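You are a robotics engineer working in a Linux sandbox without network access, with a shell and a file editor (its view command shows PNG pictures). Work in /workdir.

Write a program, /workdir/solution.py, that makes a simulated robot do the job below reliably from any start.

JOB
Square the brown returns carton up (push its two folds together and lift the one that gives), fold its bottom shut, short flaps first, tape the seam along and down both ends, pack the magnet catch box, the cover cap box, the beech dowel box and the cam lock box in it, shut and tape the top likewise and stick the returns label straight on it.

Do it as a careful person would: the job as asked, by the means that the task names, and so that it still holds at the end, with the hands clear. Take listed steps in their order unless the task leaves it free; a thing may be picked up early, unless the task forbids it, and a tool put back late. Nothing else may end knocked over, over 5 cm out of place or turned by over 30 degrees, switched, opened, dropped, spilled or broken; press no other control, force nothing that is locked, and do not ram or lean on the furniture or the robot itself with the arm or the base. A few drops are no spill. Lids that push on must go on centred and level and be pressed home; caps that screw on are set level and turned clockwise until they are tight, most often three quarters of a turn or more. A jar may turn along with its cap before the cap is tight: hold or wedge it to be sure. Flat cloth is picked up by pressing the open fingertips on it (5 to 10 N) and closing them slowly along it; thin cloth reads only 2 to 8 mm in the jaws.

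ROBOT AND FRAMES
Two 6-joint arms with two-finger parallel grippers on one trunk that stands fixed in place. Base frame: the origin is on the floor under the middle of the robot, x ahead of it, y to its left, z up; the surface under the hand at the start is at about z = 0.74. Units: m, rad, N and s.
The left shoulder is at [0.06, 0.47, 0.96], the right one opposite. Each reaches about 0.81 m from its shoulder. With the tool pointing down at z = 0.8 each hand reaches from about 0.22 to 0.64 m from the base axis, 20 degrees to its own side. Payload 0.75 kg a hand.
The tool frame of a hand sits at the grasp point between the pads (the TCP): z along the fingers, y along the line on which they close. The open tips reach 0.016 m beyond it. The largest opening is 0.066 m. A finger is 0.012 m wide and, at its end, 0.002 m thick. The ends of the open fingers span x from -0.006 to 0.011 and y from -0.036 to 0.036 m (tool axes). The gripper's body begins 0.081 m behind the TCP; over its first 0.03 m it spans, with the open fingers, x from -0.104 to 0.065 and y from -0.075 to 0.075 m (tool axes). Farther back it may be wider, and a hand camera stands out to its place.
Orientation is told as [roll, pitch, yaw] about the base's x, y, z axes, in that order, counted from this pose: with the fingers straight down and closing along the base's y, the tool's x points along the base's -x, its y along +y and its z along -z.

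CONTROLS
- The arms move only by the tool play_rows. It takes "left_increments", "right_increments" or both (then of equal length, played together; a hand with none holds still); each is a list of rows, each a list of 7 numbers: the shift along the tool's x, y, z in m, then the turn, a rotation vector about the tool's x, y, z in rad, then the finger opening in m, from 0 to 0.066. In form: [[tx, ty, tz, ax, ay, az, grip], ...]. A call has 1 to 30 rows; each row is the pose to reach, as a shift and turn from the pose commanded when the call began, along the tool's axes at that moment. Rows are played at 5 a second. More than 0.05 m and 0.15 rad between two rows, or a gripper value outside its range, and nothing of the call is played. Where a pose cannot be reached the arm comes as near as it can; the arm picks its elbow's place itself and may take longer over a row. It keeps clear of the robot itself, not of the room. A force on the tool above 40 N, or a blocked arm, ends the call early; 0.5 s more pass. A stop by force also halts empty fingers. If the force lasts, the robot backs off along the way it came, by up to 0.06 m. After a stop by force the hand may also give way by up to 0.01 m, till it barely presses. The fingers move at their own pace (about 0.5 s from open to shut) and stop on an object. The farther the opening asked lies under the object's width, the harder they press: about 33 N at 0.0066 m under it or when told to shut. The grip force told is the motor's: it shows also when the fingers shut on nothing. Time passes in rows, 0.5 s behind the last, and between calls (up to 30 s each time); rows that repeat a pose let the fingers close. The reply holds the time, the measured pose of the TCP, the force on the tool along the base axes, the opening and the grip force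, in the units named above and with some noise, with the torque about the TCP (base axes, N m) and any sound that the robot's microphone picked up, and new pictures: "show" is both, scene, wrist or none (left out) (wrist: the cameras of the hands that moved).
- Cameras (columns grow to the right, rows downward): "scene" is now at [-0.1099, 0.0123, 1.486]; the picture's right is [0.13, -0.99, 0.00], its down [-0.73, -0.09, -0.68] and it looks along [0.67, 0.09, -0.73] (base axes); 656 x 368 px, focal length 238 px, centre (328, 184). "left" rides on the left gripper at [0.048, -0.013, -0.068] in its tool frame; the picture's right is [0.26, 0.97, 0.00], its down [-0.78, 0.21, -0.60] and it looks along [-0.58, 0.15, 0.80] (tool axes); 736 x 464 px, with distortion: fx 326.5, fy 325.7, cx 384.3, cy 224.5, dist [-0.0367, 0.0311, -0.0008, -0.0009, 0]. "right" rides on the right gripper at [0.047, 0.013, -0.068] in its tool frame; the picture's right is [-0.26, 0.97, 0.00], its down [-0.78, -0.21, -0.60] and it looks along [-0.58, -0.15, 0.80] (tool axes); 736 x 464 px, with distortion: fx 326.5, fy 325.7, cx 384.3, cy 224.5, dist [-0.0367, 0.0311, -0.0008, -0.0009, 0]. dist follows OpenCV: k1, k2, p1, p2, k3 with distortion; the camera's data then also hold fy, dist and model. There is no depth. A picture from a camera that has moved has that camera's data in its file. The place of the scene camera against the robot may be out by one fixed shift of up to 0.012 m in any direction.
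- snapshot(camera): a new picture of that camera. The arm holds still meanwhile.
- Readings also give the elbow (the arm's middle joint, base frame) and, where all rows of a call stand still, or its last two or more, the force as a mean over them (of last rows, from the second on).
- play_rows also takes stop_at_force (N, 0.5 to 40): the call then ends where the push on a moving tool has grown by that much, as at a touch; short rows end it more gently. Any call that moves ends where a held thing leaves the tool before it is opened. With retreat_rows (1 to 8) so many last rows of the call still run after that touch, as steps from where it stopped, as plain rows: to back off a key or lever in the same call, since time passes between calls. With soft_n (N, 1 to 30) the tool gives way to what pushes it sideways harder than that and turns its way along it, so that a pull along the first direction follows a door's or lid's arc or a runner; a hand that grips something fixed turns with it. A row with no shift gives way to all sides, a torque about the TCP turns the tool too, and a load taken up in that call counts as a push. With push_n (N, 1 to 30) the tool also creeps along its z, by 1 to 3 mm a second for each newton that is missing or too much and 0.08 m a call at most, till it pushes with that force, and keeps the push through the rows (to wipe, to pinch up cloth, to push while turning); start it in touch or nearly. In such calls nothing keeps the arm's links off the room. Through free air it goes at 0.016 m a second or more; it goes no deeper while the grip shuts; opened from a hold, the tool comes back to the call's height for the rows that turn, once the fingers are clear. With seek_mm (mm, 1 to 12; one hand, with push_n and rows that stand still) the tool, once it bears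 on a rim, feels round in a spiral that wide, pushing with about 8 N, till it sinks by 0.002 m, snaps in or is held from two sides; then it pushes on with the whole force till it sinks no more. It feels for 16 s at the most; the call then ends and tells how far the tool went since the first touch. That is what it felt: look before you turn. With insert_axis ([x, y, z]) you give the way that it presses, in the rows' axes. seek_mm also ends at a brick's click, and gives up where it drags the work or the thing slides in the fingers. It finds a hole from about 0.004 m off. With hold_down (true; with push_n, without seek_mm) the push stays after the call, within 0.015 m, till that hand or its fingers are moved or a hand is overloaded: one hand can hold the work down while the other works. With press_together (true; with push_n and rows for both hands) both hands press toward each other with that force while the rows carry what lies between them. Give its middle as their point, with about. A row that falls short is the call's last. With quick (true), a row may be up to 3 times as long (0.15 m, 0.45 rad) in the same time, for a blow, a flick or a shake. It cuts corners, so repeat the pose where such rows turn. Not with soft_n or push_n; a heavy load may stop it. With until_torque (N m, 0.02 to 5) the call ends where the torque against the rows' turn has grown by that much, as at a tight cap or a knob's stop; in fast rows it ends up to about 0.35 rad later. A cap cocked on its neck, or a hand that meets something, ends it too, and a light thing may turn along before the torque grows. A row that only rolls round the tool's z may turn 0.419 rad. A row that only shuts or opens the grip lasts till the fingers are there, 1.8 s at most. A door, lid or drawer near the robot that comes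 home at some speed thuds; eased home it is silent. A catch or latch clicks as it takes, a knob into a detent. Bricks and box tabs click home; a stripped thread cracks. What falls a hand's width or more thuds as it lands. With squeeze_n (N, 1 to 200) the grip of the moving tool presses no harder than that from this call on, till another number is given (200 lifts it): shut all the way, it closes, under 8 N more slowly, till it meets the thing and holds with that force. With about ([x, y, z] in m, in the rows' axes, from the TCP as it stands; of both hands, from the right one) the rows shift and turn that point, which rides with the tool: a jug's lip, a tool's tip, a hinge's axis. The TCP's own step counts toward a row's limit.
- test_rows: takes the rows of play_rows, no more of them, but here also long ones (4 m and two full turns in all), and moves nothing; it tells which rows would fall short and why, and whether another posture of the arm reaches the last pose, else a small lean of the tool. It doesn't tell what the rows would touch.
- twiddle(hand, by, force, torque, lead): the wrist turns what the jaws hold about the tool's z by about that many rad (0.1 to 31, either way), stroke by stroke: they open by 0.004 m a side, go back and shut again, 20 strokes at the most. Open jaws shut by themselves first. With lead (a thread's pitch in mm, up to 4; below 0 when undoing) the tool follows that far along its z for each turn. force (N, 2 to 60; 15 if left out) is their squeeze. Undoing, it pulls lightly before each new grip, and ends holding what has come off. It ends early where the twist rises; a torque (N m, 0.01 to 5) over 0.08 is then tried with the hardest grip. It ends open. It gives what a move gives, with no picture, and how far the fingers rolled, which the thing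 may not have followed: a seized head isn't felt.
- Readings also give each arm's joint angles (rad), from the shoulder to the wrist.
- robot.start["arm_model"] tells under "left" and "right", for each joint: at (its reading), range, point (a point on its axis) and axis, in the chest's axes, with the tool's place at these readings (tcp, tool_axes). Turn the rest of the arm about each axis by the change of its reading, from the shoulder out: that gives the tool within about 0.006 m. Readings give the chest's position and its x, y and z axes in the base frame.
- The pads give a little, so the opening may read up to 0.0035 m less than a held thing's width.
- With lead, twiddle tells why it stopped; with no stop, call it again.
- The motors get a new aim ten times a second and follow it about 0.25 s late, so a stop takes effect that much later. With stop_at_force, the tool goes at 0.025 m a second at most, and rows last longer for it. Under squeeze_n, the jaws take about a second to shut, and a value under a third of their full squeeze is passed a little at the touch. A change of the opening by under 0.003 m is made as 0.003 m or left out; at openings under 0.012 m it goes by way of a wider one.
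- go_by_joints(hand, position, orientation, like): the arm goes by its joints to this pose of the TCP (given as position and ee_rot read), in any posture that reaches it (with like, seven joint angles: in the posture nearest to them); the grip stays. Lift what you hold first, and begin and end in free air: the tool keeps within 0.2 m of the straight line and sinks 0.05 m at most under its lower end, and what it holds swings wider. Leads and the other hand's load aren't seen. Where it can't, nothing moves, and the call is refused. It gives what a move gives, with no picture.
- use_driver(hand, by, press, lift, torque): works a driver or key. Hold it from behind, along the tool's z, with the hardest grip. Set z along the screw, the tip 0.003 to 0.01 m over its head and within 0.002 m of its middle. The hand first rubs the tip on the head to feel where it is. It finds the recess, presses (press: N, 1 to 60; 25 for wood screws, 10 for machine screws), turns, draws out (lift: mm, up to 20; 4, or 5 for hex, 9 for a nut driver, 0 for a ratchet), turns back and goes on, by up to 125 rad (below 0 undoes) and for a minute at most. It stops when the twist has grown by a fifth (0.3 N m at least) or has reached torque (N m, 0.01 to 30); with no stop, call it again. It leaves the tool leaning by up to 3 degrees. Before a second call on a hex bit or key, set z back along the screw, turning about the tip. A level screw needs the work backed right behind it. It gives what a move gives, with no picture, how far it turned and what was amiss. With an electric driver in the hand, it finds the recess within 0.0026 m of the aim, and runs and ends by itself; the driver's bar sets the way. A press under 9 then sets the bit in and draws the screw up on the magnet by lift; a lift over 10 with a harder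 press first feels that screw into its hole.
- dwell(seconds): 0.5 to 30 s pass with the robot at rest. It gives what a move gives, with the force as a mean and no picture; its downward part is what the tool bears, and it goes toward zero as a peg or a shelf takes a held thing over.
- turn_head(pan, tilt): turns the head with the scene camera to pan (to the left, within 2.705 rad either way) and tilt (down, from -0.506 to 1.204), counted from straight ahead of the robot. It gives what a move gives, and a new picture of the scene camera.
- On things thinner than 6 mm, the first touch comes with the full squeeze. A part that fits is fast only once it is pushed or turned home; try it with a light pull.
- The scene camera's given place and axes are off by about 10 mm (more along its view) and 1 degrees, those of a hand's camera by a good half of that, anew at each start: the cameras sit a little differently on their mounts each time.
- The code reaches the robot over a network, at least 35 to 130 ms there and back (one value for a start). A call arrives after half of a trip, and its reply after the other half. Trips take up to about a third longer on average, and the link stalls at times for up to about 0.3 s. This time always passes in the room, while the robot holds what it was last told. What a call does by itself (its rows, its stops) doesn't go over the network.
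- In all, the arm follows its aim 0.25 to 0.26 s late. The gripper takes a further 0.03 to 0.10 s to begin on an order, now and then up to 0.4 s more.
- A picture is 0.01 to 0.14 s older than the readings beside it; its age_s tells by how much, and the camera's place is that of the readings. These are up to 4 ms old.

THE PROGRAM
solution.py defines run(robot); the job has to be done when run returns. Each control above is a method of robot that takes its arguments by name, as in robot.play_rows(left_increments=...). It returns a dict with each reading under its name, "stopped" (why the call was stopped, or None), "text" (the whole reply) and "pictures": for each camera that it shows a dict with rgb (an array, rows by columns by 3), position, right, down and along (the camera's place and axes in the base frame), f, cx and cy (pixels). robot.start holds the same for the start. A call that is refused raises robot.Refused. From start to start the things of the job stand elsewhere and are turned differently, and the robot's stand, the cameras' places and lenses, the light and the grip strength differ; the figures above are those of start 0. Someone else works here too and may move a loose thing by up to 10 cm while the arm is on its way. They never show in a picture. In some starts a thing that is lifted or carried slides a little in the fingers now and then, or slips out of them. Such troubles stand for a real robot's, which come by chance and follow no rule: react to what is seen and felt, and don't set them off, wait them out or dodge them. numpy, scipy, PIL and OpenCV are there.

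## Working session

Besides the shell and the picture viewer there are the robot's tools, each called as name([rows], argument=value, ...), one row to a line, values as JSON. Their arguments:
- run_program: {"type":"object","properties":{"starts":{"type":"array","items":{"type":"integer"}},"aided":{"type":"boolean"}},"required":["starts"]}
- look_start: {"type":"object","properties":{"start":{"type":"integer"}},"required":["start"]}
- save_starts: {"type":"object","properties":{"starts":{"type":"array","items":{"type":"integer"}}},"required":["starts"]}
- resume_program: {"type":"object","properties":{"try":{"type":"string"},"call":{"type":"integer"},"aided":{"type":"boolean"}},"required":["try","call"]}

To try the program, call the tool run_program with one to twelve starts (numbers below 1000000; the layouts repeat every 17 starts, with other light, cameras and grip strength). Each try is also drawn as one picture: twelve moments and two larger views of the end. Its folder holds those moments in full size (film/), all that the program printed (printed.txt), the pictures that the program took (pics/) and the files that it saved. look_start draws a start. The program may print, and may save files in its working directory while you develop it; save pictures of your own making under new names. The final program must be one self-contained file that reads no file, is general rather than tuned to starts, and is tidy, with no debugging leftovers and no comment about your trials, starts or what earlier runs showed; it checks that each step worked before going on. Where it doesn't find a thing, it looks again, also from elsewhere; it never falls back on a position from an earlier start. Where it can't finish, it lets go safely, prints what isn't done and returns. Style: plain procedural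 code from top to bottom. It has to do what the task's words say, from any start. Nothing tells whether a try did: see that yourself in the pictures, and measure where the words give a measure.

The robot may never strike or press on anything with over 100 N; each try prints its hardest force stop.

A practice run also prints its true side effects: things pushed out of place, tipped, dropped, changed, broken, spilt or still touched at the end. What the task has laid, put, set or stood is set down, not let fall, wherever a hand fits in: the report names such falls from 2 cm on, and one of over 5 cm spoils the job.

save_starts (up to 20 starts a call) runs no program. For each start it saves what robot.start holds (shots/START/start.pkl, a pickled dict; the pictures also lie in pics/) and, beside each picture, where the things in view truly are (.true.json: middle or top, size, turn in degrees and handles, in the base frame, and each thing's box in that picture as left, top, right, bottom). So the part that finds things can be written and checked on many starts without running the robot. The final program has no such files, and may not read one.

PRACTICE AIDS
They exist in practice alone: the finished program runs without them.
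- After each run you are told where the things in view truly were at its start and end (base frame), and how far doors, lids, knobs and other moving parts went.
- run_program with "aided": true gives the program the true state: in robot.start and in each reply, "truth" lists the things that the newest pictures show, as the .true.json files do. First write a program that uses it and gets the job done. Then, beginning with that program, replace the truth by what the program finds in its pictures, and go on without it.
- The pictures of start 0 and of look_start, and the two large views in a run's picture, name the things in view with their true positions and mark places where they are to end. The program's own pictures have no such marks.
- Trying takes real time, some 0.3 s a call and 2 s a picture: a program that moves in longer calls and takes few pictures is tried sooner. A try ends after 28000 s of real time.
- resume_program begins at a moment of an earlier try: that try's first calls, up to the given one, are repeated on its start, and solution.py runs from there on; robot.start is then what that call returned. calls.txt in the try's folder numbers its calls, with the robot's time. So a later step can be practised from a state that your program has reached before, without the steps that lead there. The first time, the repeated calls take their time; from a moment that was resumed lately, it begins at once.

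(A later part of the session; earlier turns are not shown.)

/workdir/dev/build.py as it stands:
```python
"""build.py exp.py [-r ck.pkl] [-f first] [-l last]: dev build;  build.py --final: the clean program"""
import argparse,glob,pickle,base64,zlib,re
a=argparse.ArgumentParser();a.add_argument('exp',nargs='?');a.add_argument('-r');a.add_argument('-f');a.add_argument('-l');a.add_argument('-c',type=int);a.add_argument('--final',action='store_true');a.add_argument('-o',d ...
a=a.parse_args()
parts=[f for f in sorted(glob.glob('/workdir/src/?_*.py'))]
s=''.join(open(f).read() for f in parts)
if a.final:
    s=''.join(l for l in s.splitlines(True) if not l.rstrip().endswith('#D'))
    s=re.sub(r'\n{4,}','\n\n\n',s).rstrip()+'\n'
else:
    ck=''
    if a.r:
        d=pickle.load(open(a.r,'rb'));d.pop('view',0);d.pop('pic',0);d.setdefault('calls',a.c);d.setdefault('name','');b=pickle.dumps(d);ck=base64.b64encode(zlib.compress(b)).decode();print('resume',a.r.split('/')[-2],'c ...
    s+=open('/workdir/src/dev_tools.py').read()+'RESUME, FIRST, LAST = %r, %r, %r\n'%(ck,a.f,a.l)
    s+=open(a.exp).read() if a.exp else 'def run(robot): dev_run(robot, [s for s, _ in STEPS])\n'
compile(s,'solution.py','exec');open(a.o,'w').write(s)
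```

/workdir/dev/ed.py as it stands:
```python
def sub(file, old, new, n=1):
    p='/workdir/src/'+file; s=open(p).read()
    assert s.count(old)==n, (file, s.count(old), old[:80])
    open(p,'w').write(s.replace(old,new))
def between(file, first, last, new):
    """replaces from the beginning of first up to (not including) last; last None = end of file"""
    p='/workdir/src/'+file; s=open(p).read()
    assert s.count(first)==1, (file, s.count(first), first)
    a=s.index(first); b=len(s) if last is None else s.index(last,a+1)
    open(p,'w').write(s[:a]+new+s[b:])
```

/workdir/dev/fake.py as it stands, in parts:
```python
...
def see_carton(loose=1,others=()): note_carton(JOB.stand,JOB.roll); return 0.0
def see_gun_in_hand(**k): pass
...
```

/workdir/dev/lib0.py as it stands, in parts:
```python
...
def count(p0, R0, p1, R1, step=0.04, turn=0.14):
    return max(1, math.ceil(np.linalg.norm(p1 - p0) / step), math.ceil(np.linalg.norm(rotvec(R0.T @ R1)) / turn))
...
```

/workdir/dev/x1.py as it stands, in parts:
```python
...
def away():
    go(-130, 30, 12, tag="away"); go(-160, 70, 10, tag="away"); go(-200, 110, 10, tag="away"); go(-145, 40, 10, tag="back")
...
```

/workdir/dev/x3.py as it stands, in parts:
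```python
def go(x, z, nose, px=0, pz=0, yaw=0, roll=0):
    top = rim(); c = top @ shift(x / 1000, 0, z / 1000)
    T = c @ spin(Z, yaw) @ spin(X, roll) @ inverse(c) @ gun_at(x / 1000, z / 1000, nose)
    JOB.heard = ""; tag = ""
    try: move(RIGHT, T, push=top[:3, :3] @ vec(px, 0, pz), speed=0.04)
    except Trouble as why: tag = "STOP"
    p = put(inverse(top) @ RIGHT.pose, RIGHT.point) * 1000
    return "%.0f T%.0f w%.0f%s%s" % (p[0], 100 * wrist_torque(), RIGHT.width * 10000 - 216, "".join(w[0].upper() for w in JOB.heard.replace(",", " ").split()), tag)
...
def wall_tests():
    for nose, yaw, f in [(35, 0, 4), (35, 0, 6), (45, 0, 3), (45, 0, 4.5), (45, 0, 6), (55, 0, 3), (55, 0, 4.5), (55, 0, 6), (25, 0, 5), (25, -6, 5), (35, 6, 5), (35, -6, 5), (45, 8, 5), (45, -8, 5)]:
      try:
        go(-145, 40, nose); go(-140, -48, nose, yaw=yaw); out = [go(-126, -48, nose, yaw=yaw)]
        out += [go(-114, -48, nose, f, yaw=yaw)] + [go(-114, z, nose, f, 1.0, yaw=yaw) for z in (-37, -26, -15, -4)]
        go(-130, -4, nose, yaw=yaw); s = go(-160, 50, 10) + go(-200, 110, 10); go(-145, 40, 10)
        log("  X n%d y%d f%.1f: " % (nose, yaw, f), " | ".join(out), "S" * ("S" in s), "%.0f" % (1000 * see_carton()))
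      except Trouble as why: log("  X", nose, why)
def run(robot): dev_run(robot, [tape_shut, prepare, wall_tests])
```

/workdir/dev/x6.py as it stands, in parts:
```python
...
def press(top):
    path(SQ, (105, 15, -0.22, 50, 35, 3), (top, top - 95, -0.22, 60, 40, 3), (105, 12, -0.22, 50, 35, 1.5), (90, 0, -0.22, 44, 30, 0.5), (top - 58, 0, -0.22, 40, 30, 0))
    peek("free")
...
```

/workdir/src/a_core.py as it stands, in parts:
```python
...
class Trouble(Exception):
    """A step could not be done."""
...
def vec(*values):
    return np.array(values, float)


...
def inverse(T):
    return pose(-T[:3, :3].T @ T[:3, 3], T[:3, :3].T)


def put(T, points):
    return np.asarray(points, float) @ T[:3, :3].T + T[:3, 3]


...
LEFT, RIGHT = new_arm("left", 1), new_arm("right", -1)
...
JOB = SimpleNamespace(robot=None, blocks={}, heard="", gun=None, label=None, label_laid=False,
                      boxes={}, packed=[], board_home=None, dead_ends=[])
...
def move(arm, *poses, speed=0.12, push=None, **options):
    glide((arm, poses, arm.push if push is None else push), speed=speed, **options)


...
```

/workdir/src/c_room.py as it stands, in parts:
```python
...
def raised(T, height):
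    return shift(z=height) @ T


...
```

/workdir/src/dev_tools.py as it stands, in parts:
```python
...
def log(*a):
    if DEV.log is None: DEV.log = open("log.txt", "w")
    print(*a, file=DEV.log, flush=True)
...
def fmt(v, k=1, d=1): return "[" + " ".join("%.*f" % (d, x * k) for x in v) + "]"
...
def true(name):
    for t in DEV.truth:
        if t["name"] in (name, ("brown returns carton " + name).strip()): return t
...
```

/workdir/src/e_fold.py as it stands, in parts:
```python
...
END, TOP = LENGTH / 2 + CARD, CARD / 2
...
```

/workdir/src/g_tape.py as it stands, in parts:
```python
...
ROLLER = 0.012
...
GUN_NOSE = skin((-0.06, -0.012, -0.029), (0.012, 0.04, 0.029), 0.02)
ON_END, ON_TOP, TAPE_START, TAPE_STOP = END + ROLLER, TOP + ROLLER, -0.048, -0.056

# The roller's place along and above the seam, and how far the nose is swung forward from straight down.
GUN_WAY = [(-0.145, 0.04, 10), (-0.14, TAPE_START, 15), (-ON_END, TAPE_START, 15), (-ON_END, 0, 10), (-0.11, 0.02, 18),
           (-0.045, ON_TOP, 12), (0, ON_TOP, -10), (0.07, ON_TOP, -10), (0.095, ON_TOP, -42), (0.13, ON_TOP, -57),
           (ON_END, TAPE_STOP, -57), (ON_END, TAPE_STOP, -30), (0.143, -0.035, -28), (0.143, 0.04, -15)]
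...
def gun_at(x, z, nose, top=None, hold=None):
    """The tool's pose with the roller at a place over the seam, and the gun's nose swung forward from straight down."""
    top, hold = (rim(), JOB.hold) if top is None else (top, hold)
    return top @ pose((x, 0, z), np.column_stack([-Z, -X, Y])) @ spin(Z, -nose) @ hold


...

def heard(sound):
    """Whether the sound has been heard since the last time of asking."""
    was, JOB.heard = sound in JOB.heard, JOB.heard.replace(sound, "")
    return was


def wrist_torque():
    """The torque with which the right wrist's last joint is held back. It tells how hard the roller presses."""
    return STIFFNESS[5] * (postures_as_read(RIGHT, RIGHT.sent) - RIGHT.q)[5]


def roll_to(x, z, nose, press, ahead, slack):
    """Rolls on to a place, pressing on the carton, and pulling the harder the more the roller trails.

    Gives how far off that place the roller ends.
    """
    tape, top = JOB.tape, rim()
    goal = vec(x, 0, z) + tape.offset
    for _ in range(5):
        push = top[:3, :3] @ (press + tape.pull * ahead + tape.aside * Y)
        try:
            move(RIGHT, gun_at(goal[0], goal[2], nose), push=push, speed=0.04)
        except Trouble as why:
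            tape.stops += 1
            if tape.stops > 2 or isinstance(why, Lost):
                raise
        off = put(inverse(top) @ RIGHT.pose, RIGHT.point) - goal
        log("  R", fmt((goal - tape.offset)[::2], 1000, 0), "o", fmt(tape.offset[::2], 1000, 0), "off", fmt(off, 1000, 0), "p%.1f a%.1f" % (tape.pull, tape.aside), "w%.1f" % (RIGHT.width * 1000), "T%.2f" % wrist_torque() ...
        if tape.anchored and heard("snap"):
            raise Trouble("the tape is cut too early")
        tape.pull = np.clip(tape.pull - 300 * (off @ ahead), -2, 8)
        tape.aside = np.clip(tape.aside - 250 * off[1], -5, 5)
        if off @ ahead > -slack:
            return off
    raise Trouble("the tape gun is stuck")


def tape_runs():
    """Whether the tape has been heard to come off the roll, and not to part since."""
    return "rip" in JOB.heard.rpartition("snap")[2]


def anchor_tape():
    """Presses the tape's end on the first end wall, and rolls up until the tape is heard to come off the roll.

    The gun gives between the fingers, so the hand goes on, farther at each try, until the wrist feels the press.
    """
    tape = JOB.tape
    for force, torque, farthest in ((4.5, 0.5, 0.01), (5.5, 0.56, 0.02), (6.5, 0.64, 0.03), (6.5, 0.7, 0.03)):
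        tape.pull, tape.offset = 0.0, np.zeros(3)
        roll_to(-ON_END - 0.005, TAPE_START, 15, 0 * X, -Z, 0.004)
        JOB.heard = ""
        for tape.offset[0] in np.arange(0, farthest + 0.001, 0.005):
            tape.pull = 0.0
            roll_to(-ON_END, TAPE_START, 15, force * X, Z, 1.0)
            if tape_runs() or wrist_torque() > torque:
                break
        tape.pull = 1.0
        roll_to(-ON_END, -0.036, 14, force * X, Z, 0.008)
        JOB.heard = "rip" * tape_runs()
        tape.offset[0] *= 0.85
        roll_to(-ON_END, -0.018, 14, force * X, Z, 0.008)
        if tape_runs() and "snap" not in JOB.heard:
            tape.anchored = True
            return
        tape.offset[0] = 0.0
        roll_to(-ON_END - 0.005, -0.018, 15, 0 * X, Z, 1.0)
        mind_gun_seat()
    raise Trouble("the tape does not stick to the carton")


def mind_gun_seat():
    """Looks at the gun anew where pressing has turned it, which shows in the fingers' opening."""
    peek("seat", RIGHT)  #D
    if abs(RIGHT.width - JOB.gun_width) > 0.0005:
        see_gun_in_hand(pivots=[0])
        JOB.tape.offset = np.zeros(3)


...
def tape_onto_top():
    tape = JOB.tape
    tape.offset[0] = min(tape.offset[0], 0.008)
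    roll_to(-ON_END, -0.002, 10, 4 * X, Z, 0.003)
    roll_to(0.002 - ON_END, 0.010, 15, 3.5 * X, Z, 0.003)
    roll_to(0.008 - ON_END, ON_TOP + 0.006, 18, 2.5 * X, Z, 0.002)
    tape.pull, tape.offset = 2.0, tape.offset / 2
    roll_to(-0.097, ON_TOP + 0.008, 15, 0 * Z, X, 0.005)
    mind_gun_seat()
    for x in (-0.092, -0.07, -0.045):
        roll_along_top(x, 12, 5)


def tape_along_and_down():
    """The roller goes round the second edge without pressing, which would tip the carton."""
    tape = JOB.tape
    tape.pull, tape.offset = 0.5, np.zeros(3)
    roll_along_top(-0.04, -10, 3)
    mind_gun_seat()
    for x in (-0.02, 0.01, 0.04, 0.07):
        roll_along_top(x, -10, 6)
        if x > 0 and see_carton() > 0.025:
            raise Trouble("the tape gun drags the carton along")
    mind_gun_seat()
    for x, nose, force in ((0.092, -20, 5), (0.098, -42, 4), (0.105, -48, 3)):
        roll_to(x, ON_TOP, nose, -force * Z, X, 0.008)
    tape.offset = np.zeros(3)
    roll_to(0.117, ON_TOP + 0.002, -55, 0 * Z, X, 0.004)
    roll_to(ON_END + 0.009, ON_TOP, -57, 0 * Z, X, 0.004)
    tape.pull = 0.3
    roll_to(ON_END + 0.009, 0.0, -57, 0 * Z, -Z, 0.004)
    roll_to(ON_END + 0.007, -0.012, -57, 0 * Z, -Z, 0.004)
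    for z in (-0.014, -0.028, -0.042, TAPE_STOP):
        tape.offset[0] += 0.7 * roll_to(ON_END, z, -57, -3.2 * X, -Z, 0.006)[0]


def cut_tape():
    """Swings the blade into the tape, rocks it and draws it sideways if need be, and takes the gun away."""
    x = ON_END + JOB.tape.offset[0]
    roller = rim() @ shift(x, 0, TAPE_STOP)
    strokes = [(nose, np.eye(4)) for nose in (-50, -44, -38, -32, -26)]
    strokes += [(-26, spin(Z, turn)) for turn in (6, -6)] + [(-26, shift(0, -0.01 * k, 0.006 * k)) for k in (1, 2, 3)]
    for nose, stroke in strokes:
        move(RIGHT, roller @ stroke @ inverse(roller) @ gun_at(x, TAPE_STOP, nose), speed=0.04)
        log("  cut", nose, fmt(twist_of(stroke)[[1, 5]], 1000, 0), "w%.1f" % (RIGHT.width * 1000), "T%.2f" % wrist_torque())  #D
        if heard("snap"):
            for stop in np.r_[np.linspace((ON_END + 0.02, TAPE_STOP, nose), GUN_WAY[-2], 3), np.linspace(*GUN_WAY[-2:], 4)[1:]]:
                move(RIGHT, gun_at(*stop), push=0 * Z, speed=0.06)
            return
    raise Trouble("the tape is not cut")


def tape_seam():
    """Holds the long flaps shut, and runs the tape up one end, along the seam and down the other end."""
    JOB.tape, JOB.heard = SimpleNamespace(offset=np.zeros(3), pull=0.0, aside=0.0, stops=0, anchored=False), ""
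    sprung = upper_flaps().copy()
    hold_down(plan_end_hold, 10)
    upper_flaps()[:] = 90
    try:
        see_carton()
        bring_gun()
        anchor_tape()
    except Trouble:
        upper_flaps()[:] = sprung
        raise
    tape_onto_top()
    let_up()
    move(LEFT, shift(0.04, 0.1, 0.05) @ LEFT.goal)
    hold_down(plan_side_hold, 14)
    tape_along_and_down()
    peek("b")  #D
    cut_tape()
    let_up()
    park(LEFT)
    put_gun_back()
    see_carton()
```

View /workdir/dev/v.png

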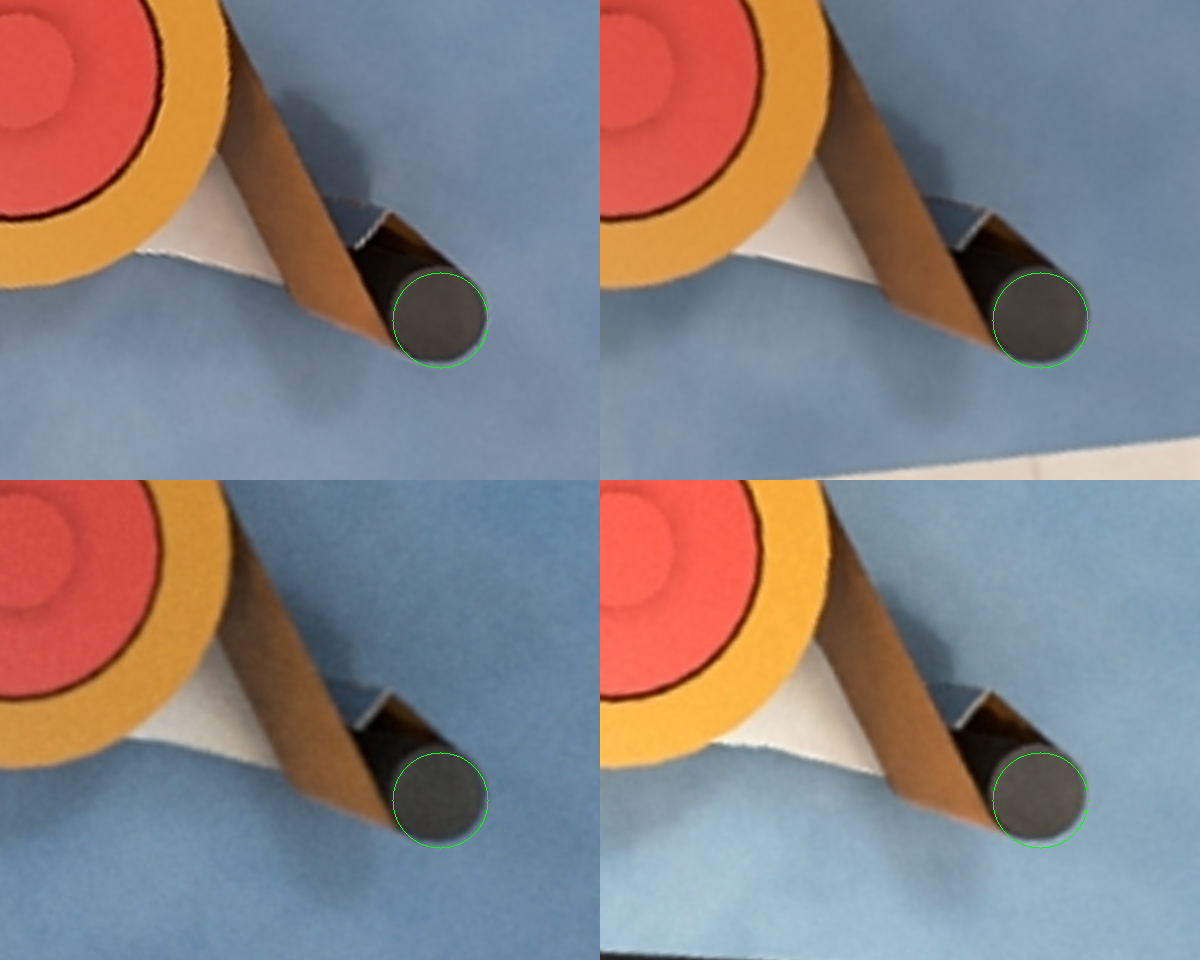

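```bash
cd /workdir && python3 - <<'E'
s=open('dev/x3.py').read()
a=s.index('    for nose, yaw, f in'); b=s.index('def run(')
s=s[:a]+'''    for nose, z0, f in [(40, -76, 3.5), (40, -40, 3.5), (15, -34, 5), (40, -76, 2.5), (25, -34, 4), (40, -34, 2)]:
      try:
        see_gun_in_hand(); go(-145, 40, nose); go(-140, z0, nose); out = [go(-126, z0, nose)]
        out += [go(-114, z0, nose, f)] + ["%d: " % z + go(-114, z, nose, f, 1.0) for z in range(z0 + 6, -1, 6 if z0 > -50 else 8)]
        go(-130, -4, nose); s = go(-160, 50, 10) + go(-200, 110, 10); go(-145, 40, 10)
        log("  X n%d z%d f%.1f: " % (nose, z0, f), " | ".join(out), "S" * ("S" in s), "%.0f" % (1000 * see_carton()))
        g = true("red tape gun")
        if g: log("  X   gun true-model", fmt(vec(*g["centre"]) - put(RIGHT.pose @ inverse(JOB.hold), (-0.143, 0.053, 0)), 1000, 0))
      except Trouble as why: log("  X", nose, why)
'''+s[b:]
open('dev/x4.py','w').write(s)
E
python3 dev/build.py dev/x4.py -r runs/083_start115/ck_tape_shut.pkl -f prepare
```

```text
resume 083_start115 call 307
```

resume_program(try="083_start115", call=307, aided=true)

```text
start 115: the program ran to its end; ended at 777 s after 142 calls; force stops 0; side effects: returns board was pushed out of place; returns back bottom is still touched; returns front bottom is still touched; returns gun is still touched; picture: runs/087_start115/film.png
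truly, at the start (base frame, m): brown returns carton middle [0.429, -0.068, 0.742], turned -83.0 degrees; magnet catch box middle [0.475, 0.247, 0.767], turned -180.0 degrees; brown returns carton inside top [0.385, -0.073, 0.818], turned -83.0 degrees; cover cap box middle [0.371, 0.246, 0.767], turned -180.0 degrees; beech dowel box middle [0.475, 0.151, 0.767], turned -180.0 degrees; cam lock box middle [0.371, 0.15, 0.767], turned -180.0 degrees; returns label middle [0.573, -0.428, 0.815], turned -80.0 degrees; returns board middle [0.423, 0.198, 0.744], turned -180.0 degrees; brown returns carton front bottom flap middle [0.341, -0.078, 0.742], turned to 0.0 degrees (shut 90.0, open 0.0); brown returns carton left bottom flap middle [0.341, -0.047, 0.748], turned to 0.0 degrees (shut 90.0, open 0.0); brown returns carton back bottom flap middle [0.358, -0.227, 0.751], turned to 0.0 degrees (shut 90.0, open 0.0); brown returns carton left wall middle [0.426, -0.038, 0.748], turned to 2.0 degrees (shut 90.0, open 0.0); brown returns carton back wall middle [0.447, -0.217, 0.751], turned to 178.0 degrees (shut 90.0, open 0.0); brown returns carton left top flap middle [0.51, -0.028, 0.748], turned to 0.0 degrees (shut 90.0, open 0.0); brown returns carton front top flap middle [0.518, -0.057, 0.742], turned to 0.0 degrees (shut 90.0, open 0.0); brown returns carton back top flap middle [0.535, -0.206, 0.751], turned to 0.0 degrees (shut 90.0, open 0.0)
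truly, at the end (base frame, m): brown returns carton middle [0.318, -0.093, 0.866], turned -48.0 degrees; magnet catch box middle [0.496, 0.313, 0.767], turned 178.0 degrees; cover cap box middle [0.39, 0.311, 0.767], turned -174.0 degrees; beech dowel box middle [0.494, 0.203, 0.767], turned 180.0 degrees; cam lock box middle [0.39, 0.203, 0.767], turned 180.0 degrees; returns label middle [0.573, -0.428, 0.815], turned -80.0 degrees; brown returns carton left bottom flap middle [0.329, 0.007, 0.912], turned to 91.6 degrees (shut 90.0, open 0.0); red tape gun middle [0.53, -0.205, 1.091], turned 127.0 degrees; brown returns carton left wall middle [0.304, 0.036, 0.866], turned to 88.0 degrees (shut 90.0, open 0.0); brown returns carton front bottom flap middle [0.346, -0.067, 0.918], turned to 88.4 degrees (shut 90.0, open 0.0); brown returns carton back bottom flap middle [0.406, -0.019, 0.917], turned to 90.4 degrees (shut 90.0, open 0.0); brown returns carton back wall middle [0.435, 0.007, 0.866], turned to 92.0 degrees (shut 90.0, open 0.0); brown returns carton left top flap middle [0.304, 0.036, 0.781], turned to 0.0 degrees (shut 90.0, open 0.0); brown returns carton back top flap middle [0.434, 0.006, 0.778], turned to 1.6 degrees (shut 90.0, open 0.0); brown returns carton front top flap middle [0.318, -0.093, 0.778], turned to -0.1 degrees (shut 90.0, open 0.0); brown returns carton right wall middle [0.448, -0.122, 0.866], turned to 88.0 degrees (shut 90.0, open 0.0)
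truly, parts that move: brown returns carton front bottom flap turns from 90 (shut) to 0 (open) degrees: 0 at the start, 0 to 88.4 on the way, 88.4 at the end; brown returns carton left bottom flap turns from 90 (shut) to 0 (open) degrees: 0 at the start, 0 to 91.7 on the way, 91.6 at the end; brown returns carton back bottom flap turns from 90 (shut) to 0 (open) degrees: 0 at the start, 0 to 90.4 on the way, 90.4 at the end; brown returns carton left wall turns from 90 (shut) to 0 (open) degrees: 2 at the start, 2 to 88 on the way, 88 at the end; brown returns carton back wall turns from 90 (shut) to 0 (open) degrees: 178 at the start, 92 to 178 on the way, 92 at the end; brown returns carton left top flap turns from 90 (shut) to 0 (open) degrees: 0 at the start, 0 to 0 on the way, 0 at the end; brown returns carton front top flap turns from 90 (shut) to 0 (open) degrees: 0 at the start, -0.1 to 1.3 on the way, -0.1 at the end; brown returns carton back top flap turns from 90 (shut) to 0 (open) degrees: 0 at the start, 0 to 1.7 on the way, 1.6 at the end
```

```bash
cd /workdir && grep -E "^  X|in hand|TROUBLE" runs/087_start115/log.txt | sed 's/^  X //; s/ w1 / /g' | cut -c1-260
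```

```text
   in hand 0.66 1 [3 1 2 -0 14 -5] w21.7
   in hand 0.44 18 [5 2 1 19 796 -13] w21.7
   in hand 0.67 1 [2 1 2 -0 12 -4] w21.7
   in hand 0.58 1 [2 1 2 -0 16 -7] w21.7
   in hand 0.52 1 [2 1 2 -0 17 -7] w21.7
n40 z-76 f3.5:  -125 T-1 | -112 T23 | -70: -112 T54 | -62: -112 T52 | -54: -111 T52 | -46: -111 T55 | -38: -111 T56 | -30: -111 T51 | -22: -111 T53 | -14: -111 T54 w1R | -6: -111 T51 S 1
  gun true-model [-3 2 0]
   in hand 0.56 1 [2 1 2 -0 21 5] w21.7
n40 z-40 f3.5:  -125 T0 | -114 T32 w1R | -34: -113 T56 | -28: -112 T46 | -22: -112 T49 w1R | -16: -112 T49 | -10: -112 T48 w1R | -4: -112 T47 S 0
  gun true-model [-3 3 -0]
   in hand 0.57 1 [2 1 2 -0 22 5] w21.7
n15 z-34 f5.0:  -127 T-7 | -108 T49 w8R | -28: -106 T63 w8 | -22: -105 T56 w8 | -16: -105 T54 w8 | -10: -105 T56 w8 | -4: -105 T55 w8R S 0
  gun true-model [-4 3 -2]
   in hand 0.57 1 [4 1 2 -0 24 1] w21.7
n40 z-76 f2.5:  -125 T1 | -114 T37 | -70: -113 T60 | -62: -113 T48 | -54: -113 T49 | -46: -113 T44 | -38: -113 T45 | -30: -113 T41 | -22: -112 T43 | -14: -112 T47 | -6: -112 T39  0
  gun true-model [-3 3 -1]
   in hand 0.57 1 [4 1 2 -0 26 5] w21.7
n25 z-34 f4.0:  -125 T-5 | -113 T38 w1R | -28: -110 T50 w4 | -22: -109 T51 w4 | -16: -110 T61 w4 | -10: -110 T60 w4 | -4: -109 T63 w4 S 0
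  gun true-model [-4 3 -1]
   in hand 0.57 1 [5 1 2 -0 27 4] w21.7
n40 z-34 f2.0:  -125 T5 | -114 T19 | -28: -114 T40 | -22: -114 T37 | -16: -114 T41 | -10: -114 T40 | -4: -114 T40  0
  gun true-model [-4 3 -1]
```

```bash
cd /workdir && python3 - <<'E'
exec(open('/workdir/dev/ed.py').read())
f='src/g_tape.py'
sub(f,'END + ROLLER, TOP + ROLLER, -0.048, -0.056','END + ROLLER, TOP + ROLLER, -0.041, -0.046')
sub(f,'''GUN_WAY = [(-0.145, 0.04, 10), (-0.14, TAPE_START, 15), (-ON_END, TAPE_START, 15), (-ON_END, 0, 10), (-0.11, 0.02, 18),''',
'''GUN_WAY = [(-0.145, 0.04, 20), (-0.14, TAPE_START, 40), (-ON_END, TAPE_START, 40), (-ON_END, 0, 40), (-0.11, 0.02, 22),''')
between(f,'def heard(sound):','def wrist_torque():','''def tape_runs():
    """Whether the tape has been heard to come off the roll, and not to part since."""
    return "rip" in JOB.heard.rpartition("snap")[2]


''')
sub(f,'if tape.anchored and heard("snap"):','if tape.anchored and "snap" in JOB.heard:')
s=open(f).read()
a=s.index('def tape_runs():',s.index('def roll_to')); b=s.index('def mind_gun_seat')
s=s[:a]+'''def anchor_tape():
    """Dabs the tape's end on the first end wall, harder each time, until it is heard to come off the roll."""
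    tape = JOB.tape
    tape.offset[0] = -0.003
    for _ in range(9):
        tape.pull = 0.0
        roll_to(-ON_END - 0.006 - max(0, tape.offset[0] - 0.008), TAPE_START, 40, 0 * X, -Z, 0.004)
        JOB.heard = ""
        for z in (TAPE_START, TAPE_START + 0.006):
            roll_to(-ON_END, z, 40, 3.5 * X, Z, 1.0)
            if tape_runs():
                JOB.heard, tape.anchored = "rip", True
                return
        if wrist_torque() > 0.75:
            break
        tape.offset[0] += np.clip(0.02 * (0.6 - wrist_torque()), 0.002, 0.007)
    raise Trouble("the tape does not stick to the carton")


def tape_up_the_end():
    """Rolls up the wall with an even press. Where no tape is heard to run, it rolls over it again more firmly."""
    tape = JOB.tape
    for torque in (0.5, 0.58, 0.65):
        for z in (-0.028, -0.016, -0.004):
            tape.pull = 1.0
            roll_to(-ON_END, z, 40, 3.5 * X, Z, 1.0)
            tape.offset[0] += np.clip(0.015 * (torque - wrist_torque()), -0.003, 0.003)
        if JOB.heard.count("rip") > 1:
            return


'''+s[b:]
open(f,'w').write(s)
sub(f,'''    roll_to(-ON_END, -0.002, 10, 4 * X, Z, 0.003)
    roll_to(0.002 - ON_END, 0.010, 15, 3.5 * X, Z, 0.003)
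    roll_to(0.008 - ON_END, ON_TOP + 0.006, 18, 2.5 * X, Z, 0.002)''','''    roll_to(-ON_END, -0.002, 40, 3.5 * X, Z, 0.003)
    roll_to(0.002 - ON_END, 0.010, 32, 3 * X, Z, 0.003)
    roll_to(0.008 - ON_END, ON_TOP + 0.006, 22, 2 * X, Z, 0.002)''')
sub(f,'''    for z in (-0.014, -0.028, -0.042, TAPE_STOP):
''','''    for z in (-0.012, -0.024, -0.036, TAPE_STOP):
        tape.anchored = z > TAPE_STOP
''')
between(f,'def cut_tape():','def tape_seam():','''def cut_tape():
    """Swings the blade into the tape and takes the gun away. If the tape still hangs on, a pull over the blade parts it."""
    for nose in (-50, -44, -38, -32, -26):
        move(RIGHT, gun_at(ON_END + JOB.tape.offset[0], TAPE_STOP, nose), speed=0.04)
        log("  cut", nose, "w%.1f" % (RIGHT.width * 1000), "T%.2f" % wrist_torque())  #D
        if "snap" in JOB.heard:
            break
    for stop in np.r_[np.linspace((ON_END + 0.02, TAPE_STOP, nose), GUN_WAY[-2], 3), np.linspace(*GUN_WAY[-2:], 4)[1:]]:
        move(RIGHT, gun_at(*stop), push=0 * Z, speed=0.06)
    for _ in range(3):
        if not tape_runs():
            return
        move(RIGHT, raised(RIGHT.goal, 0.03), speed=0.06)
    if tape_runs():
        raise Trouble("the tape is not cut")


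''')
sub(f,'''        anchor_tape()
    except''','''        anchor_tape()
        tape_up_the_end()
    except''')
E
grep -n "heard(" src/*.py; sed -n '/^def between/,$p' dev/ed.py; grep -n "def wrist_torque" -B8 -A3 src/g_tape.py | head -30
awk '/^== /{on=($2=="tape_shut2")} on' runs/083_start105/log.txt | grep -v "^    [0-9]* [lr] p" | grep -vE "^    gun|carton r" | cut -c1-110 | awk 'NR<8 || /TROUBLE|in hand|taping|LOST|!!|ARRIVE/' | head -50
```

```text
src/g_tape.py:188:def heard(sound):
src/g_tape.py:216:        if tape.anchored and heard("snap"):
src/g_tape.py:317:        if heard("snap"):
def between(file, first, last, new):
    """replaces from the beginning of first up to (not including) last; last None = end of file"""
    p='/workdir/src/'+file; s=open(p).read()
    assert s.count(first)==1, (file, s.count(first), first)
    a=s.index(first); b=len(s) if last is None else s.index(last,a+1)
    open(p,'w').write(s[:a]+new+s[b:])
186-
187-
188-def heard(sound):
189-    """Whether the sound has been heard since the last time of asking."""
190-    was, JOB.heard = sound in JOB.heard, JOB.heard.replace(sound, "")
191-    return was
192-
193-
194:def wrist_torque():
195-    """The torque with which the right wrist's last joint is held back. It tells how hard the roller presses."""
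196-    return STIFFNESS[5] * (postures_as_read(RIGHT, RIGHT.sent) - RIGHT.q)[5]
197-
== tape_shut2 call 895 t=1676 real 2367
   ready tape the carton 0.35
  v180s_tape_shut2 t=1684 K[0.385 -0.051 0.792] x[-0.72 0.70 0.00] z[0.00 -0.00 1.00] phi=88.0 bb=90 bt=52 fb=
  v181s_tape_shut2 t=1688 K[0.385 -0.051 0.792] x[-0.72 0.70 0.00] z[0.00 -0.00 1.00] phi=88.0 bb=90 bt=89 fb=
  v182r_tape_shut2 t=1695 
  v183r_tape_shut2 t=1703 
   in hand 0.64 1 [1 -1 1 -0 80 2] w21.6
   taping 0.61 turned 5
   in hand 0.48 18 [-1 -0 -1 0 145 3] w21.6
   taping 0.69 turned 8
   in hand 0.61 1 [1 -1 2 -0 90 1] w21.6
   taping 0.64 turned 5
   in hand 0.21 18 [6 -3 3 11 873 46] w21.6
   taping 0.64 turned 5
   TROUBLE the tape does not stick to the carton
   in hand 0.48 1 [-11 -0 5 0 326 -4] w21.8
   taping -inf turned 19
   in hand 0.51 18 [7 -0 2 28 325 -1] w21.8
   taping -inf turned 19
   in hand 0.63 1 [1 -1 1 -0 109 1] w21.6
   taping 0.68 turned 6
   in hand 0.51 18 [-5 2 -7 2 239 24] w21.6
   taping 0.61 turned 14
    !! None heard: rip
    !! None heard: rip
   in hand 0.44 3 [9 -0 1 15 182 131] w23.4
   TROUBLE the tape gun is stuckTraceback (most recent call last):
  File "<stdin>", line 3, in <module>
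  File "<string>", line 2, in sub
FileNotFoundError: [Errno 2] No such file or directory: '/workdir/src/src/g_tape.py'
```

```bash
cd /workdir && cat > dev/e1.py <<'E'
exec(open('/workdir/dev/ed.py').read())
f='g_tape.py'
sub(f,'END + ROLLER, TOP + ROLLER, -0.048, -0.056','END + ROLLER, TOP + ROLLER, -0.041, -0.046')
sub(f,'''GUN_WAY = [(-0.145, 0.04, 10), (-0.14, TAPE_START, 15), (-ON_END, TAPE_START, 15), (-ON_END, 0, 10), (-0.11, 0.02, 18),''',
'''GUN_WAY = [(-0.145, 0.04, 20), (-0.14, TAPE_START, 40), (-ON_END, TAPE_START, 40), (-ON_END, 0, 40), (-0.11, 0.02, 22),''')
between(f,'def heard(sound):','def wrist_torque():','')
sub(f,'if tape.anchored and heard("snap"):','if tape.anchored and "snap" in JOB.heard:')
between(f,'def anchor_tape():','def mind_gun_seat','''def anchor_tape():
    """Dabs the tape's end on the first end wall, harder each time, until it is heard to come off the roll."""
    tape = JOB.tape
    tape.offset[0] = -0.003
    for _ in range(9):
        tape.pull = 0.0
        roll_to(-ON_END - 0.006 - max(0, tape.offset[0] - 0.008), TAPE_START, 40, 0 * X, -Z, 0.004)
        JOB.heard = ""
        for z in (TAPE_START, TAPE_START + 0.006):
            roll_to(-ON_END, z, 40, 3.5 * X, Z, 1.0)
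            if tape_runs():
                JOB.heard, tape.anchored = "rip", True
                return
        if wrist_torque() > 0.75:
            break
        tape.offset[0] += np.clip(0.02 * (0.6 - wrist_torque()), 0.002, 0.007)
    raise Trouble("the tape does not stick to the carton")


def tape_up_the_end():
    """Rolls up the wall with an even press. Where no tape is heard to run, it rolls over it again more firmly."""
    tape = JOB.tape
    for torque in (0.5, 0.58, 0.65):
        for z in (-0.028, -0.016, -0.004):
            tape.pull = 1.0
            roll_to(-ON_END, z, 40, 3.5 * X, Z, 1.0)
            tape.offset[0] += np.clip(0.015 * (torque - wrist_torque()), -0.003, 0.003)
        if JOB.heard.count("rip") > 1:
            return


''')
sub(f,'''    roll_to(-ON_END, -0.002, 10, 4 * X, Z, 0.003)
    roll_to(0.002 - ON_END, 0.010, 15, 3.5 * X, Z, 0.003)
    roll_to(0.008 - ON_END, ON_TOP + 0.006, 18, 2.5 * X, Z, 0.002)''','''    roll_to(-ON_END, -0.002, 40, 3.5 * X, Z, 0.003)
    roll_to(0.002 - ON_END, 0.010, 32, 3 * X, Z, 0.003)
    roll_to(0.008 - ON_END, ON_TOP + 0.006, 22, 2 * X, Z, 0.002)''')
sub(f,'''    for z in (-0.014, -0.028, -0.042, TAPE_STOP):
''','''    for z in (-0.012, -0.024, -0.036, TAPE_STOP):
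        tape.anchored = z > TAPE_STOP
''')
between(f,'def cut_tape():','def tape_seam():','''def cut_tape():
    """Swings the blade into the tape and takes the gun away. If the tape still hangs on, a pull over the blade parts it."""
    for nose in (-50, -44, -38, -32, -26):
        move(RIGHT, gun_at(ON_END + JOB.tape.offset[0], TAPE_STOP, nose), speed=0.04)
        log("  cut", nose, "w%.1f" % (RIGHT.width * 1000), "T%.2f" % wrist_torque())  #D
        if "snap" in JOB.heard:
            break
    for stop in np.r_[np.linspace((ON_END + 0.02, TAPE_STOP, nose), GUN_WAY[-2], 3), np.linspace(*GUN_WAY[-2:], 4)[1:]]:
        move(RIGHT, gun_at(*stop), push=0 * Z, speed=0.06)
    for _ in range(3):
        if tape_runs():
            move(RIGHT, raised(RIGHT.goal, 0.03), speed=0.06)
    if tape_runs():
        raise Trouble("the tape is not cut")


''')
sub(f,'''        anchor_tape()
    except''','''        anchor_tape()
        tape_up_the_end()
    except''')
E
python3 dev/e1.py; grep -n "TROUBLE the tape gun is stuck" -B22 -A12 runs/083_start105/log.txt | cut -c1-150 | grep -v "gun \[" | tail -30; sed -n 1,216p src/c_room.py
```

```text
1948-  v204r_seat t=2014 
1949-  v205r_tape_shut2 t=2014 
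1953-   in hand 0.44 3 [9 -0 1 15 182 131] w23.4
1954-    1084 r p[0.519 -0.162 1.030] e[5.1 -5.1 -4.5] r[-1.9 -1.1 -0.8] f[-0 -8 4] w23.4 q[0.4 0.2 2.1 -0.7 -0.7 0.8]
1955-  R [-92 14] o [0 0] off [-14 1 -7] p3.2 a-0.3 w23.4 T0.61 2
1956-    1085 r p[0.517 -0.158 1.030] e[3.5 -1.8 -4.2] r[-0.0 0.7 -0.5] f[4 -7 4] w24.7 q[0.4 0.2 2.1 -0.7 -0.7 0.9]
1957-  R [-92 14] o [0 0] off [-2 -0 -4] p7.4 a-0.6 w24.7 T0.80 2
1958-    1086 r p[0.499 -0.144 1.036] e[1.5 -2.6 3.3] r[0.6 0.2 -0.5] f[14 -4 2] w27.3 q[0.5 0.2 2.1 -0.6 -0.6 0.8]
1959-  R [-70 14] o [0 -3] off [-1 -1 4] p8.0 a-0.5 w27.3 T0.90 2
1960-    1087 r p[0.483 -0.130 1.038] e[3.0 -5.8 3.2] r[-0.6 -1.3 -0.5] f[16 -5 2] w29.9 q[0.6 0.1 2.1 -0.5 -0.6 0.7]
1961-  R [-45 14] o [0 0] off [-11 -0 1] p8.0 a-0.3 w29.9 T1.25 2
1962-    1088 r p[0.482 -0.129 1.037] e[2.2 -5.4 2.0] r[-0.7 -1.1 -0.5] f[12 -6 2] w29.9 q[0.6 0.1 2.1 -0.5 -0.6 0.7]
1963-  R [-45 14] o [0 0] off [-9 1 0] p8.0 a-0.3 w29.9 T1.25 2
1964-    1089 r p[0.482 -0.129 1.037] e[2.2 -5.4 2.0] r[-0.7 -1.1 -0.5] f[12 -5 2] w29.9 q[0.6 0.1 2.1 -0.5 -0.6 0.7]
1965-  R [-45 14] o [0 0] off [-9 1 0] p8.0 a-0.5 w29.9 T1.25 2
1966-    1090 r p[0.482 -0.130 1.038] e[2.2 -5.6 2.7] r[-0.8 -1.2 -0.5] f[13 -6 0] w29.9 q[0.6 0.1 2.1 -0.5 -0.6 0.7]
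1967-  R [-45 14] o [0 0] off [-10 1 1] p8.0 a-0.7 w29.9 T1.28 2
1968-    1091 r p[0.482 -0.129 1.038] e[2.1 -4.9 3.3] r[-0.8 -1.4 -0.4] f[12 -5 2] w29.9 q[0.6 0.1 2.1 -0.5 -0.6 0.7]
1969-  R [-45 14] o [0 0] off [-10 0 1] p8.0 a-0.9 w29.9 T1.28 2
1970:   TROUBLE the tape gun is stuck
1971-    1092 l p[0.325 0.011 0.845] e[-0.3 0.3 -0.0] r[0.2 -0.0 -0.1] f[-2 4 -1] w66.0 q[1.1 0.6 1.3 -0.0 1.1 -2.6]
1972-    1092 r p[0.485 -0.132 1.038] e[2.9 -3.1 -0.0] r[-1.1 -1.0 -0.3] f[1 -4 -6] w28.6 q[0.6 0.1 2.1 -0.5 -0.6 0.7]
1973-    1093 l p[0.321 0.013 0.937] e[-1.1 -0.2 2.2] r[-0.0 0.0 -0.0] f[-1 1 -6] w66.0 q[1.1 0.5 1.2 -0.0 1.3 -2.7]
1974-    1094 r p[0.458 -0.159 1.086] e[2.4 -0.3 -6.6] r[-0.6 0.6 -0.2] f[4 2 -7] w21.6 q[0.5 -0.1 2.2 -0.7 -0.5 0.9]
1975-    1095 l p[0.271 0.419 1.059] e[0.9 -1.3 -0.7] r[0.2 0.5 -1.1] f[5 -2 5] w66.0 q[0.2 -0.7 2.2 0.1 1.3 -0.2]
1976-    1096 l p[0.269 0.420 1.059] e[-1.3 -0.3 -0.7] r[-0.1 0.3 -0.1] f[5 0 5] w66.0 q[0.2 -0.7 2.2 0.1 1.3 -0.2]
1977-FAILED <run_path>.Trouble: the right arm did not get to [ 0.267 -0.422  1.083] ['line 1720, in put_gun_back', 'line 859, in swing', 'line 2758, i

# ---------------------------------------------------------------- room to move

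def block(frame, low, high):
    """A box between two corners given in a frame."""
    low, high = np.asarray(low, float), np.asarray(high, float)
    return inverse(frame @ pose((low + high) / 2)), np.abs(high - low) / 2


def corners(low, high, count=2):
    return np.stack(np.meshgrid(*np.linspace(low, high, count).T, indexing="ij"), -1).reshape(-1, 3)


def skin(low, high, spacing=0.03):
    """Points on the faces of a box, no farther apart than the spacing."""
    points = np.stack(np.meshgrid(*(np.linspace(a, b, 1 + math.ceil((b - a) / spacing - 0.01)) for a, b in zip(low, high))), -1)
    return points[np.any((points == low) | (points == high), axis=-1)]


def bounds(frame, points):
    return block(frame, points.min(axis=0), points.max(axis=0))


def distance(points, blocks):
    """From the nearest of the points to the blocks, up to a tenth of a metre; negative inside."""
    low, high, nearest = points.min(axis=0), points.max(axis=0), 0.1
    for frame, half in blocks:
        if np.max(np.abs(put(frame, (low + high) / 2)) - np.abs(frame[:3, :3]) @ (high - low) / 2 - half) < nearest:
            beyond = np.abs(frame[:3, :3] @ points.T + frame[:3, 3:]) - half[:, None]
            nearest = min(nearest, np.min(np.sqrt(np.sum(np.maximum(beyond, 0) ** 2, axis=0)) + np.minimum(beyond.max(axis=0), 0)))
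    return nearest


# The rail, the motor, the wrist and the two cameras, in the tool's frame.
HAND_PARTS = [((-0.022, -0.075, -0.105), (0.022, 0.075, -0.081)), ((-0.03, -0.03, -0.14), (0.03, 0.03, -0.105)),
              ((-0.03, -0.03, -0.23), (0.03, 0.03, -0.14)), ((-0.104, -0.025, -0.145), (-0.03, 0.025, -0.105)),
              ((0.03, -0.03, -0.095), (0.065, 0.03, -0.07))]
HAND_POINTS = np.concatenate([skin(*part) for part in HAND_PARTS])
BONE_PARTS, BONE_GIRTH = np.repeat(np.linspace(0, 1, 7), 6)[:, None], np.tile(0.035 * np.r_[np.eye(3), -np.eye(3)], (7, 1))
PLATFORM = block(np.eye(4), (-1.0, -2.0, 0.0), (0.195, 2.0, 0.81))
FURNITURE = [PLATFORM, block(np.eye(4), (0.0, -2.0, 0.0), (2.0, 2.0, TABLE)), block(np.eye(4), (-1.0, -0.2, 0.0), (-0.04, 0.2, 2.0))]


def finger_points(opening):
    """Points round the fingers, which grow wider and thicker toward the hand."""
    levels = ((TIP, 0.006, 0.002), (-0.002, 0.012, 0.01), (-0.02, 0.017, 0.018), (-0.038, 0.022, 0.026),
              (-0.055, 0.027, 0.033), (-0.07, 0.027, 0.033))
    return np.array([(x, side * (opening / 2 + y), z) for z, wide, thick in levels for side in (1, -1)
                     for x, y in ((-wide, 0), (-wide, thick), (0, thick), (wide, thick), (wide, 0))])


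def arm_points(arm, q):
    """Points round the hand's body and the forearm, without the fingers."""
    joints, _, T = chain(arm, q + arm.error[:6])
    return np.concatenate([put(T, HAND_POINTS), joints[2] + BONE_PARTS * (joints[3] - joints[2]) + BONE_GIRTH])


def hand_blocks(T):
    return [block(T, low, high) for low, high in HAND_PARTS]


def things(*besides):
    return [each for name, blocks in JOB.blocks.items() if name not in besides for each in blocks]


def obstacles(*besides):
    return FURNITURE + things(*besides)


def room_for(points, poses):
    """How well points of the carton keep clear of other things at all the poses, as a merit."""
    return distance(np.concatenate([put(T, points) for T in poses]), [PLATFORM] + things("carton")) / 0.015


def merit(arm, poses, blocks, to_beat=-1.0, load=NO_LOAD):
    """How well the arm can pass through the poses, from 1 (with ease) to under 0 (not at all), and its first posture."""
    choices, best = [postures(arm, T) for T in poses], (-math.inf, [None])
    for way in range(2 * all(choices)):
        path = np.array([each[way] for each in choices])
        if np.abs(np.diff(path, axis=0)).max(initial=0) < 1.2:
            ease = min(1.0, (leeway(path) - 0.03) / 0.3, (np.abs(path[:, 4] + arm.error[4]).min() - 0.08) / 0.25)
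            best = max(best, (ease, path), key=lambda each: each[0])
    score, path = best
    if score > to_beat and any(other is arm and np.abs(path[0] - q).max() < 0.1 for other, q in JOB.dead_ends):
        score = -math.inf
    if score > to_beat:
        score = min(score, (MOST_BURDEN - max(burden(arm, q, load) for q in path[np.argsort(path[:, 1])[-3:]])) / 0.8)
    if score > to_beat:
        points = np.concatenate([arm_points(arm, q) for q in path])
        score = min(score, (distance(points, blocks) - 0.003) / 0.025)
        if score > to_beat and distance(points, [PLATFORM]) < 0.06:
            as_read = np.concatenate([put(chain(arm, q)[2], HAND_POINTS) for q in path])
            score = min(score, (distance(as_read, [PLATFORM]) - 0.02) / 0.02)
    return score, path[0]


def best_plan(arm, plans, blocks, enough=0.85):
    """The merit, the plan (a list of poses) and the first posture of the best of the plans. Early ones are preferred."""
    best = (-math.inf, None, None)
    for plan in plans:
        to_beat = best[0] + 0.1 * (best[0] > 0)
        score, posture = merit(arm, plan, blocks, max(to_beat, 0))
        if score > to_beat:
            best = (score, plan, posture)
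        if best[0] > enough:
            break
    return best


def choose(arm, plans, blocks, what):
    score, plan, posture = best_plan(arm, plans, blocks)
    log("   choose", arm.name, what, round(score, 2), [p is plan for p in plans].index(True) if plan else None)  #D
    if score <= 0:
        raise Trouble(f"the {arm.name} arm finds no way to {what}")
    return plan, posture


def raised(T, height):
    return shift(z=height) @ T


def arm_blocks(arm):
    """Blocks round an arm's hand, its forearm and what it holds."""
    joints, axes, T = chain(arm, arm.q + arm.error[:6])
    along = unit(joints[3] - joints[2])
    forearm = pose(joints[2], np.column_stack([np.cross(axes[2], along), axes[2], along]))
    blocks = hand_blocks(T) + [block(forearm, (-0.035, -0.035, 0), (0.035, 0.035, FOREARM))]
    return blocks + ([bounds(T, arm.held)] if len(arm.held) else [])


def clearance(arm, q, blocks):
    reaching = put(tool_at(arm, q), np.r_[finger_points(max(arm.grip, arm.width)), arm.held])
    return distance(np.r_[arm_points(arm, q), reaching], blocks)


def ways_out(arm, q):
    """A posture, and postures that have the tool higher or farther back."""
    T = tool_at(arm, q)
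    inward = unit((arm.shoulder - T[:3, 3]) * (1, 1, 0))
    found = [posture_near(arm, pose(up * Z + back * inward) @ T @ shift(z=-behind), q)
             for up, back, behind in ((0.06, 0, 0), (0, 0, 0.07), (0.13, 0.02, 0), (0.07, 0, 0.07), (0.2, 0.06, 0))]
    found += [q + np.r_[change, 0, 0, 0] for change in ((0, -0.25, 0), (0, -0.5, 0), (0, -0.8, 0), (0, -0.55, 0.25),
                                                        (0.25, -0.45, 0), (-0.25, -0.45, 0), (0, -0.3, -0.4))]
    return [q] + [each for each in found if each is not None and leeway(each) > 0.03]


def route(arm, goal):
    """The shortest list of postures that leads to the goal clear of everything."""
    blocks, start, known = obstacles() + arm_blocks(RIGHT if arm is LEFT else LEFT), arm.q, {}
    ends = [(clearance(arm, q, blocks), q) for q in (start, goal)]

    def spare(first, last):
        """The least clearance on a leg, beyond what is wanted there. Narrow places are looked at more closely."""
        leg = id(first), id(last)
        path, k = [] if leg in known else joint_path([first, last], 0.025), 0
        while k < len(path):
            room = clearance(arm, path[k], blocks)
            wanted = min(0.03, *(end_room + 0.06 * np.abs(path[k] - end).max() for end_room, end in ends))
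            known[leg] = min(known.get(leg, math.inf), room - wanted)
            k += max(1, int(room / 0.017))
        return known[leg]

    outs, ins = ways_out(arm, start), ways_out(arm, goal)
    ways = [[start, first, last, goal] for first in outs for last in ins]
    best = (-math.inf, None)
    for way in sorted(ways, key=lambda way: np.linalg.norm(np.diff(way, axis=0) * (2, 2, 1.5, 1, 1, 0.5), axis=1).sum()):
        least = min(spare(*way[:2]), spare(*way[2:]))
        if least > best[0]:
            best = max(best, (min(least, spare(*way[1:3])), way), key=lambda each: each[0])
        if best[0] > -0.003:
            break
    stops = [q for before, q in zip(best[1], best[1][1:]) if q is not before]
    if len(stops) > 1 or best[0] < -0.003: log("    route", len(stops), round(best[0], 3), np.round([e[0] for e in ends], 3))  #D
    if best[0] < -0.018:
        JOB.dead_ends.append((arm, goal))
        raise Trouble(f"the {arm.name} arm finds no free way")
    return stops


def swing(arm, T, posture=None):
    """Goes to a pose through free air."""
    q = best_posture(arm, [T])[1] if posture is None else posture
    if q is None or leeway(q) < 0:
        raise Trouble(f"the {arm.name} arm cannot reach {T[:3, 3].round(3)}")
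    follow(arm, route(arm, q))


def parked(arm):
    return fingers((0.27, 0.42 * arm.side, 1.06), -20 * arm.side, 20)


def park(*arms):
    """Takes the arms out of the scene camera's view."""
    for arm in arms:
        if np.linalg.norm(twist_of(inverse(parked(arm)) @ arm.goal)) > 0.02:
            swing(arm, parked(arm))
            go_by_joints(arm, arm.aim)


def best_place(preferred, tests):
    """The merit and the place on the table near a preferred one at which the worst of the tests comes out best."""
    moves = [(x, y, turn) for x in np.arange(-4, 5) * 0.015 for y in np.arange(-7, 8) * 0.02 for turn in range(-21, 22, 7)]
    costs = np.linalg.norm(np.multiply(moves, (5.0, 3.0, 0.018)), axis=1)
    best, tests = (-0.5, -math.inf, None), list(tests)
    for cost, (x, y, turn) in sorted(zip(costs, moves)):
        place, score = shift(x, y) @ preferred @ spin(Z, turn), 0.5
        if score - cost <= best[0]:
            break
        for test in tests:
            score = min(score, test(place))
            if score <= max(0, best[0] + cost):
                tests.insert(0, tests.pop(tests.index(test)))
                break
        else:
            best = (score - cost, score, place)
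    return best[1:]
```

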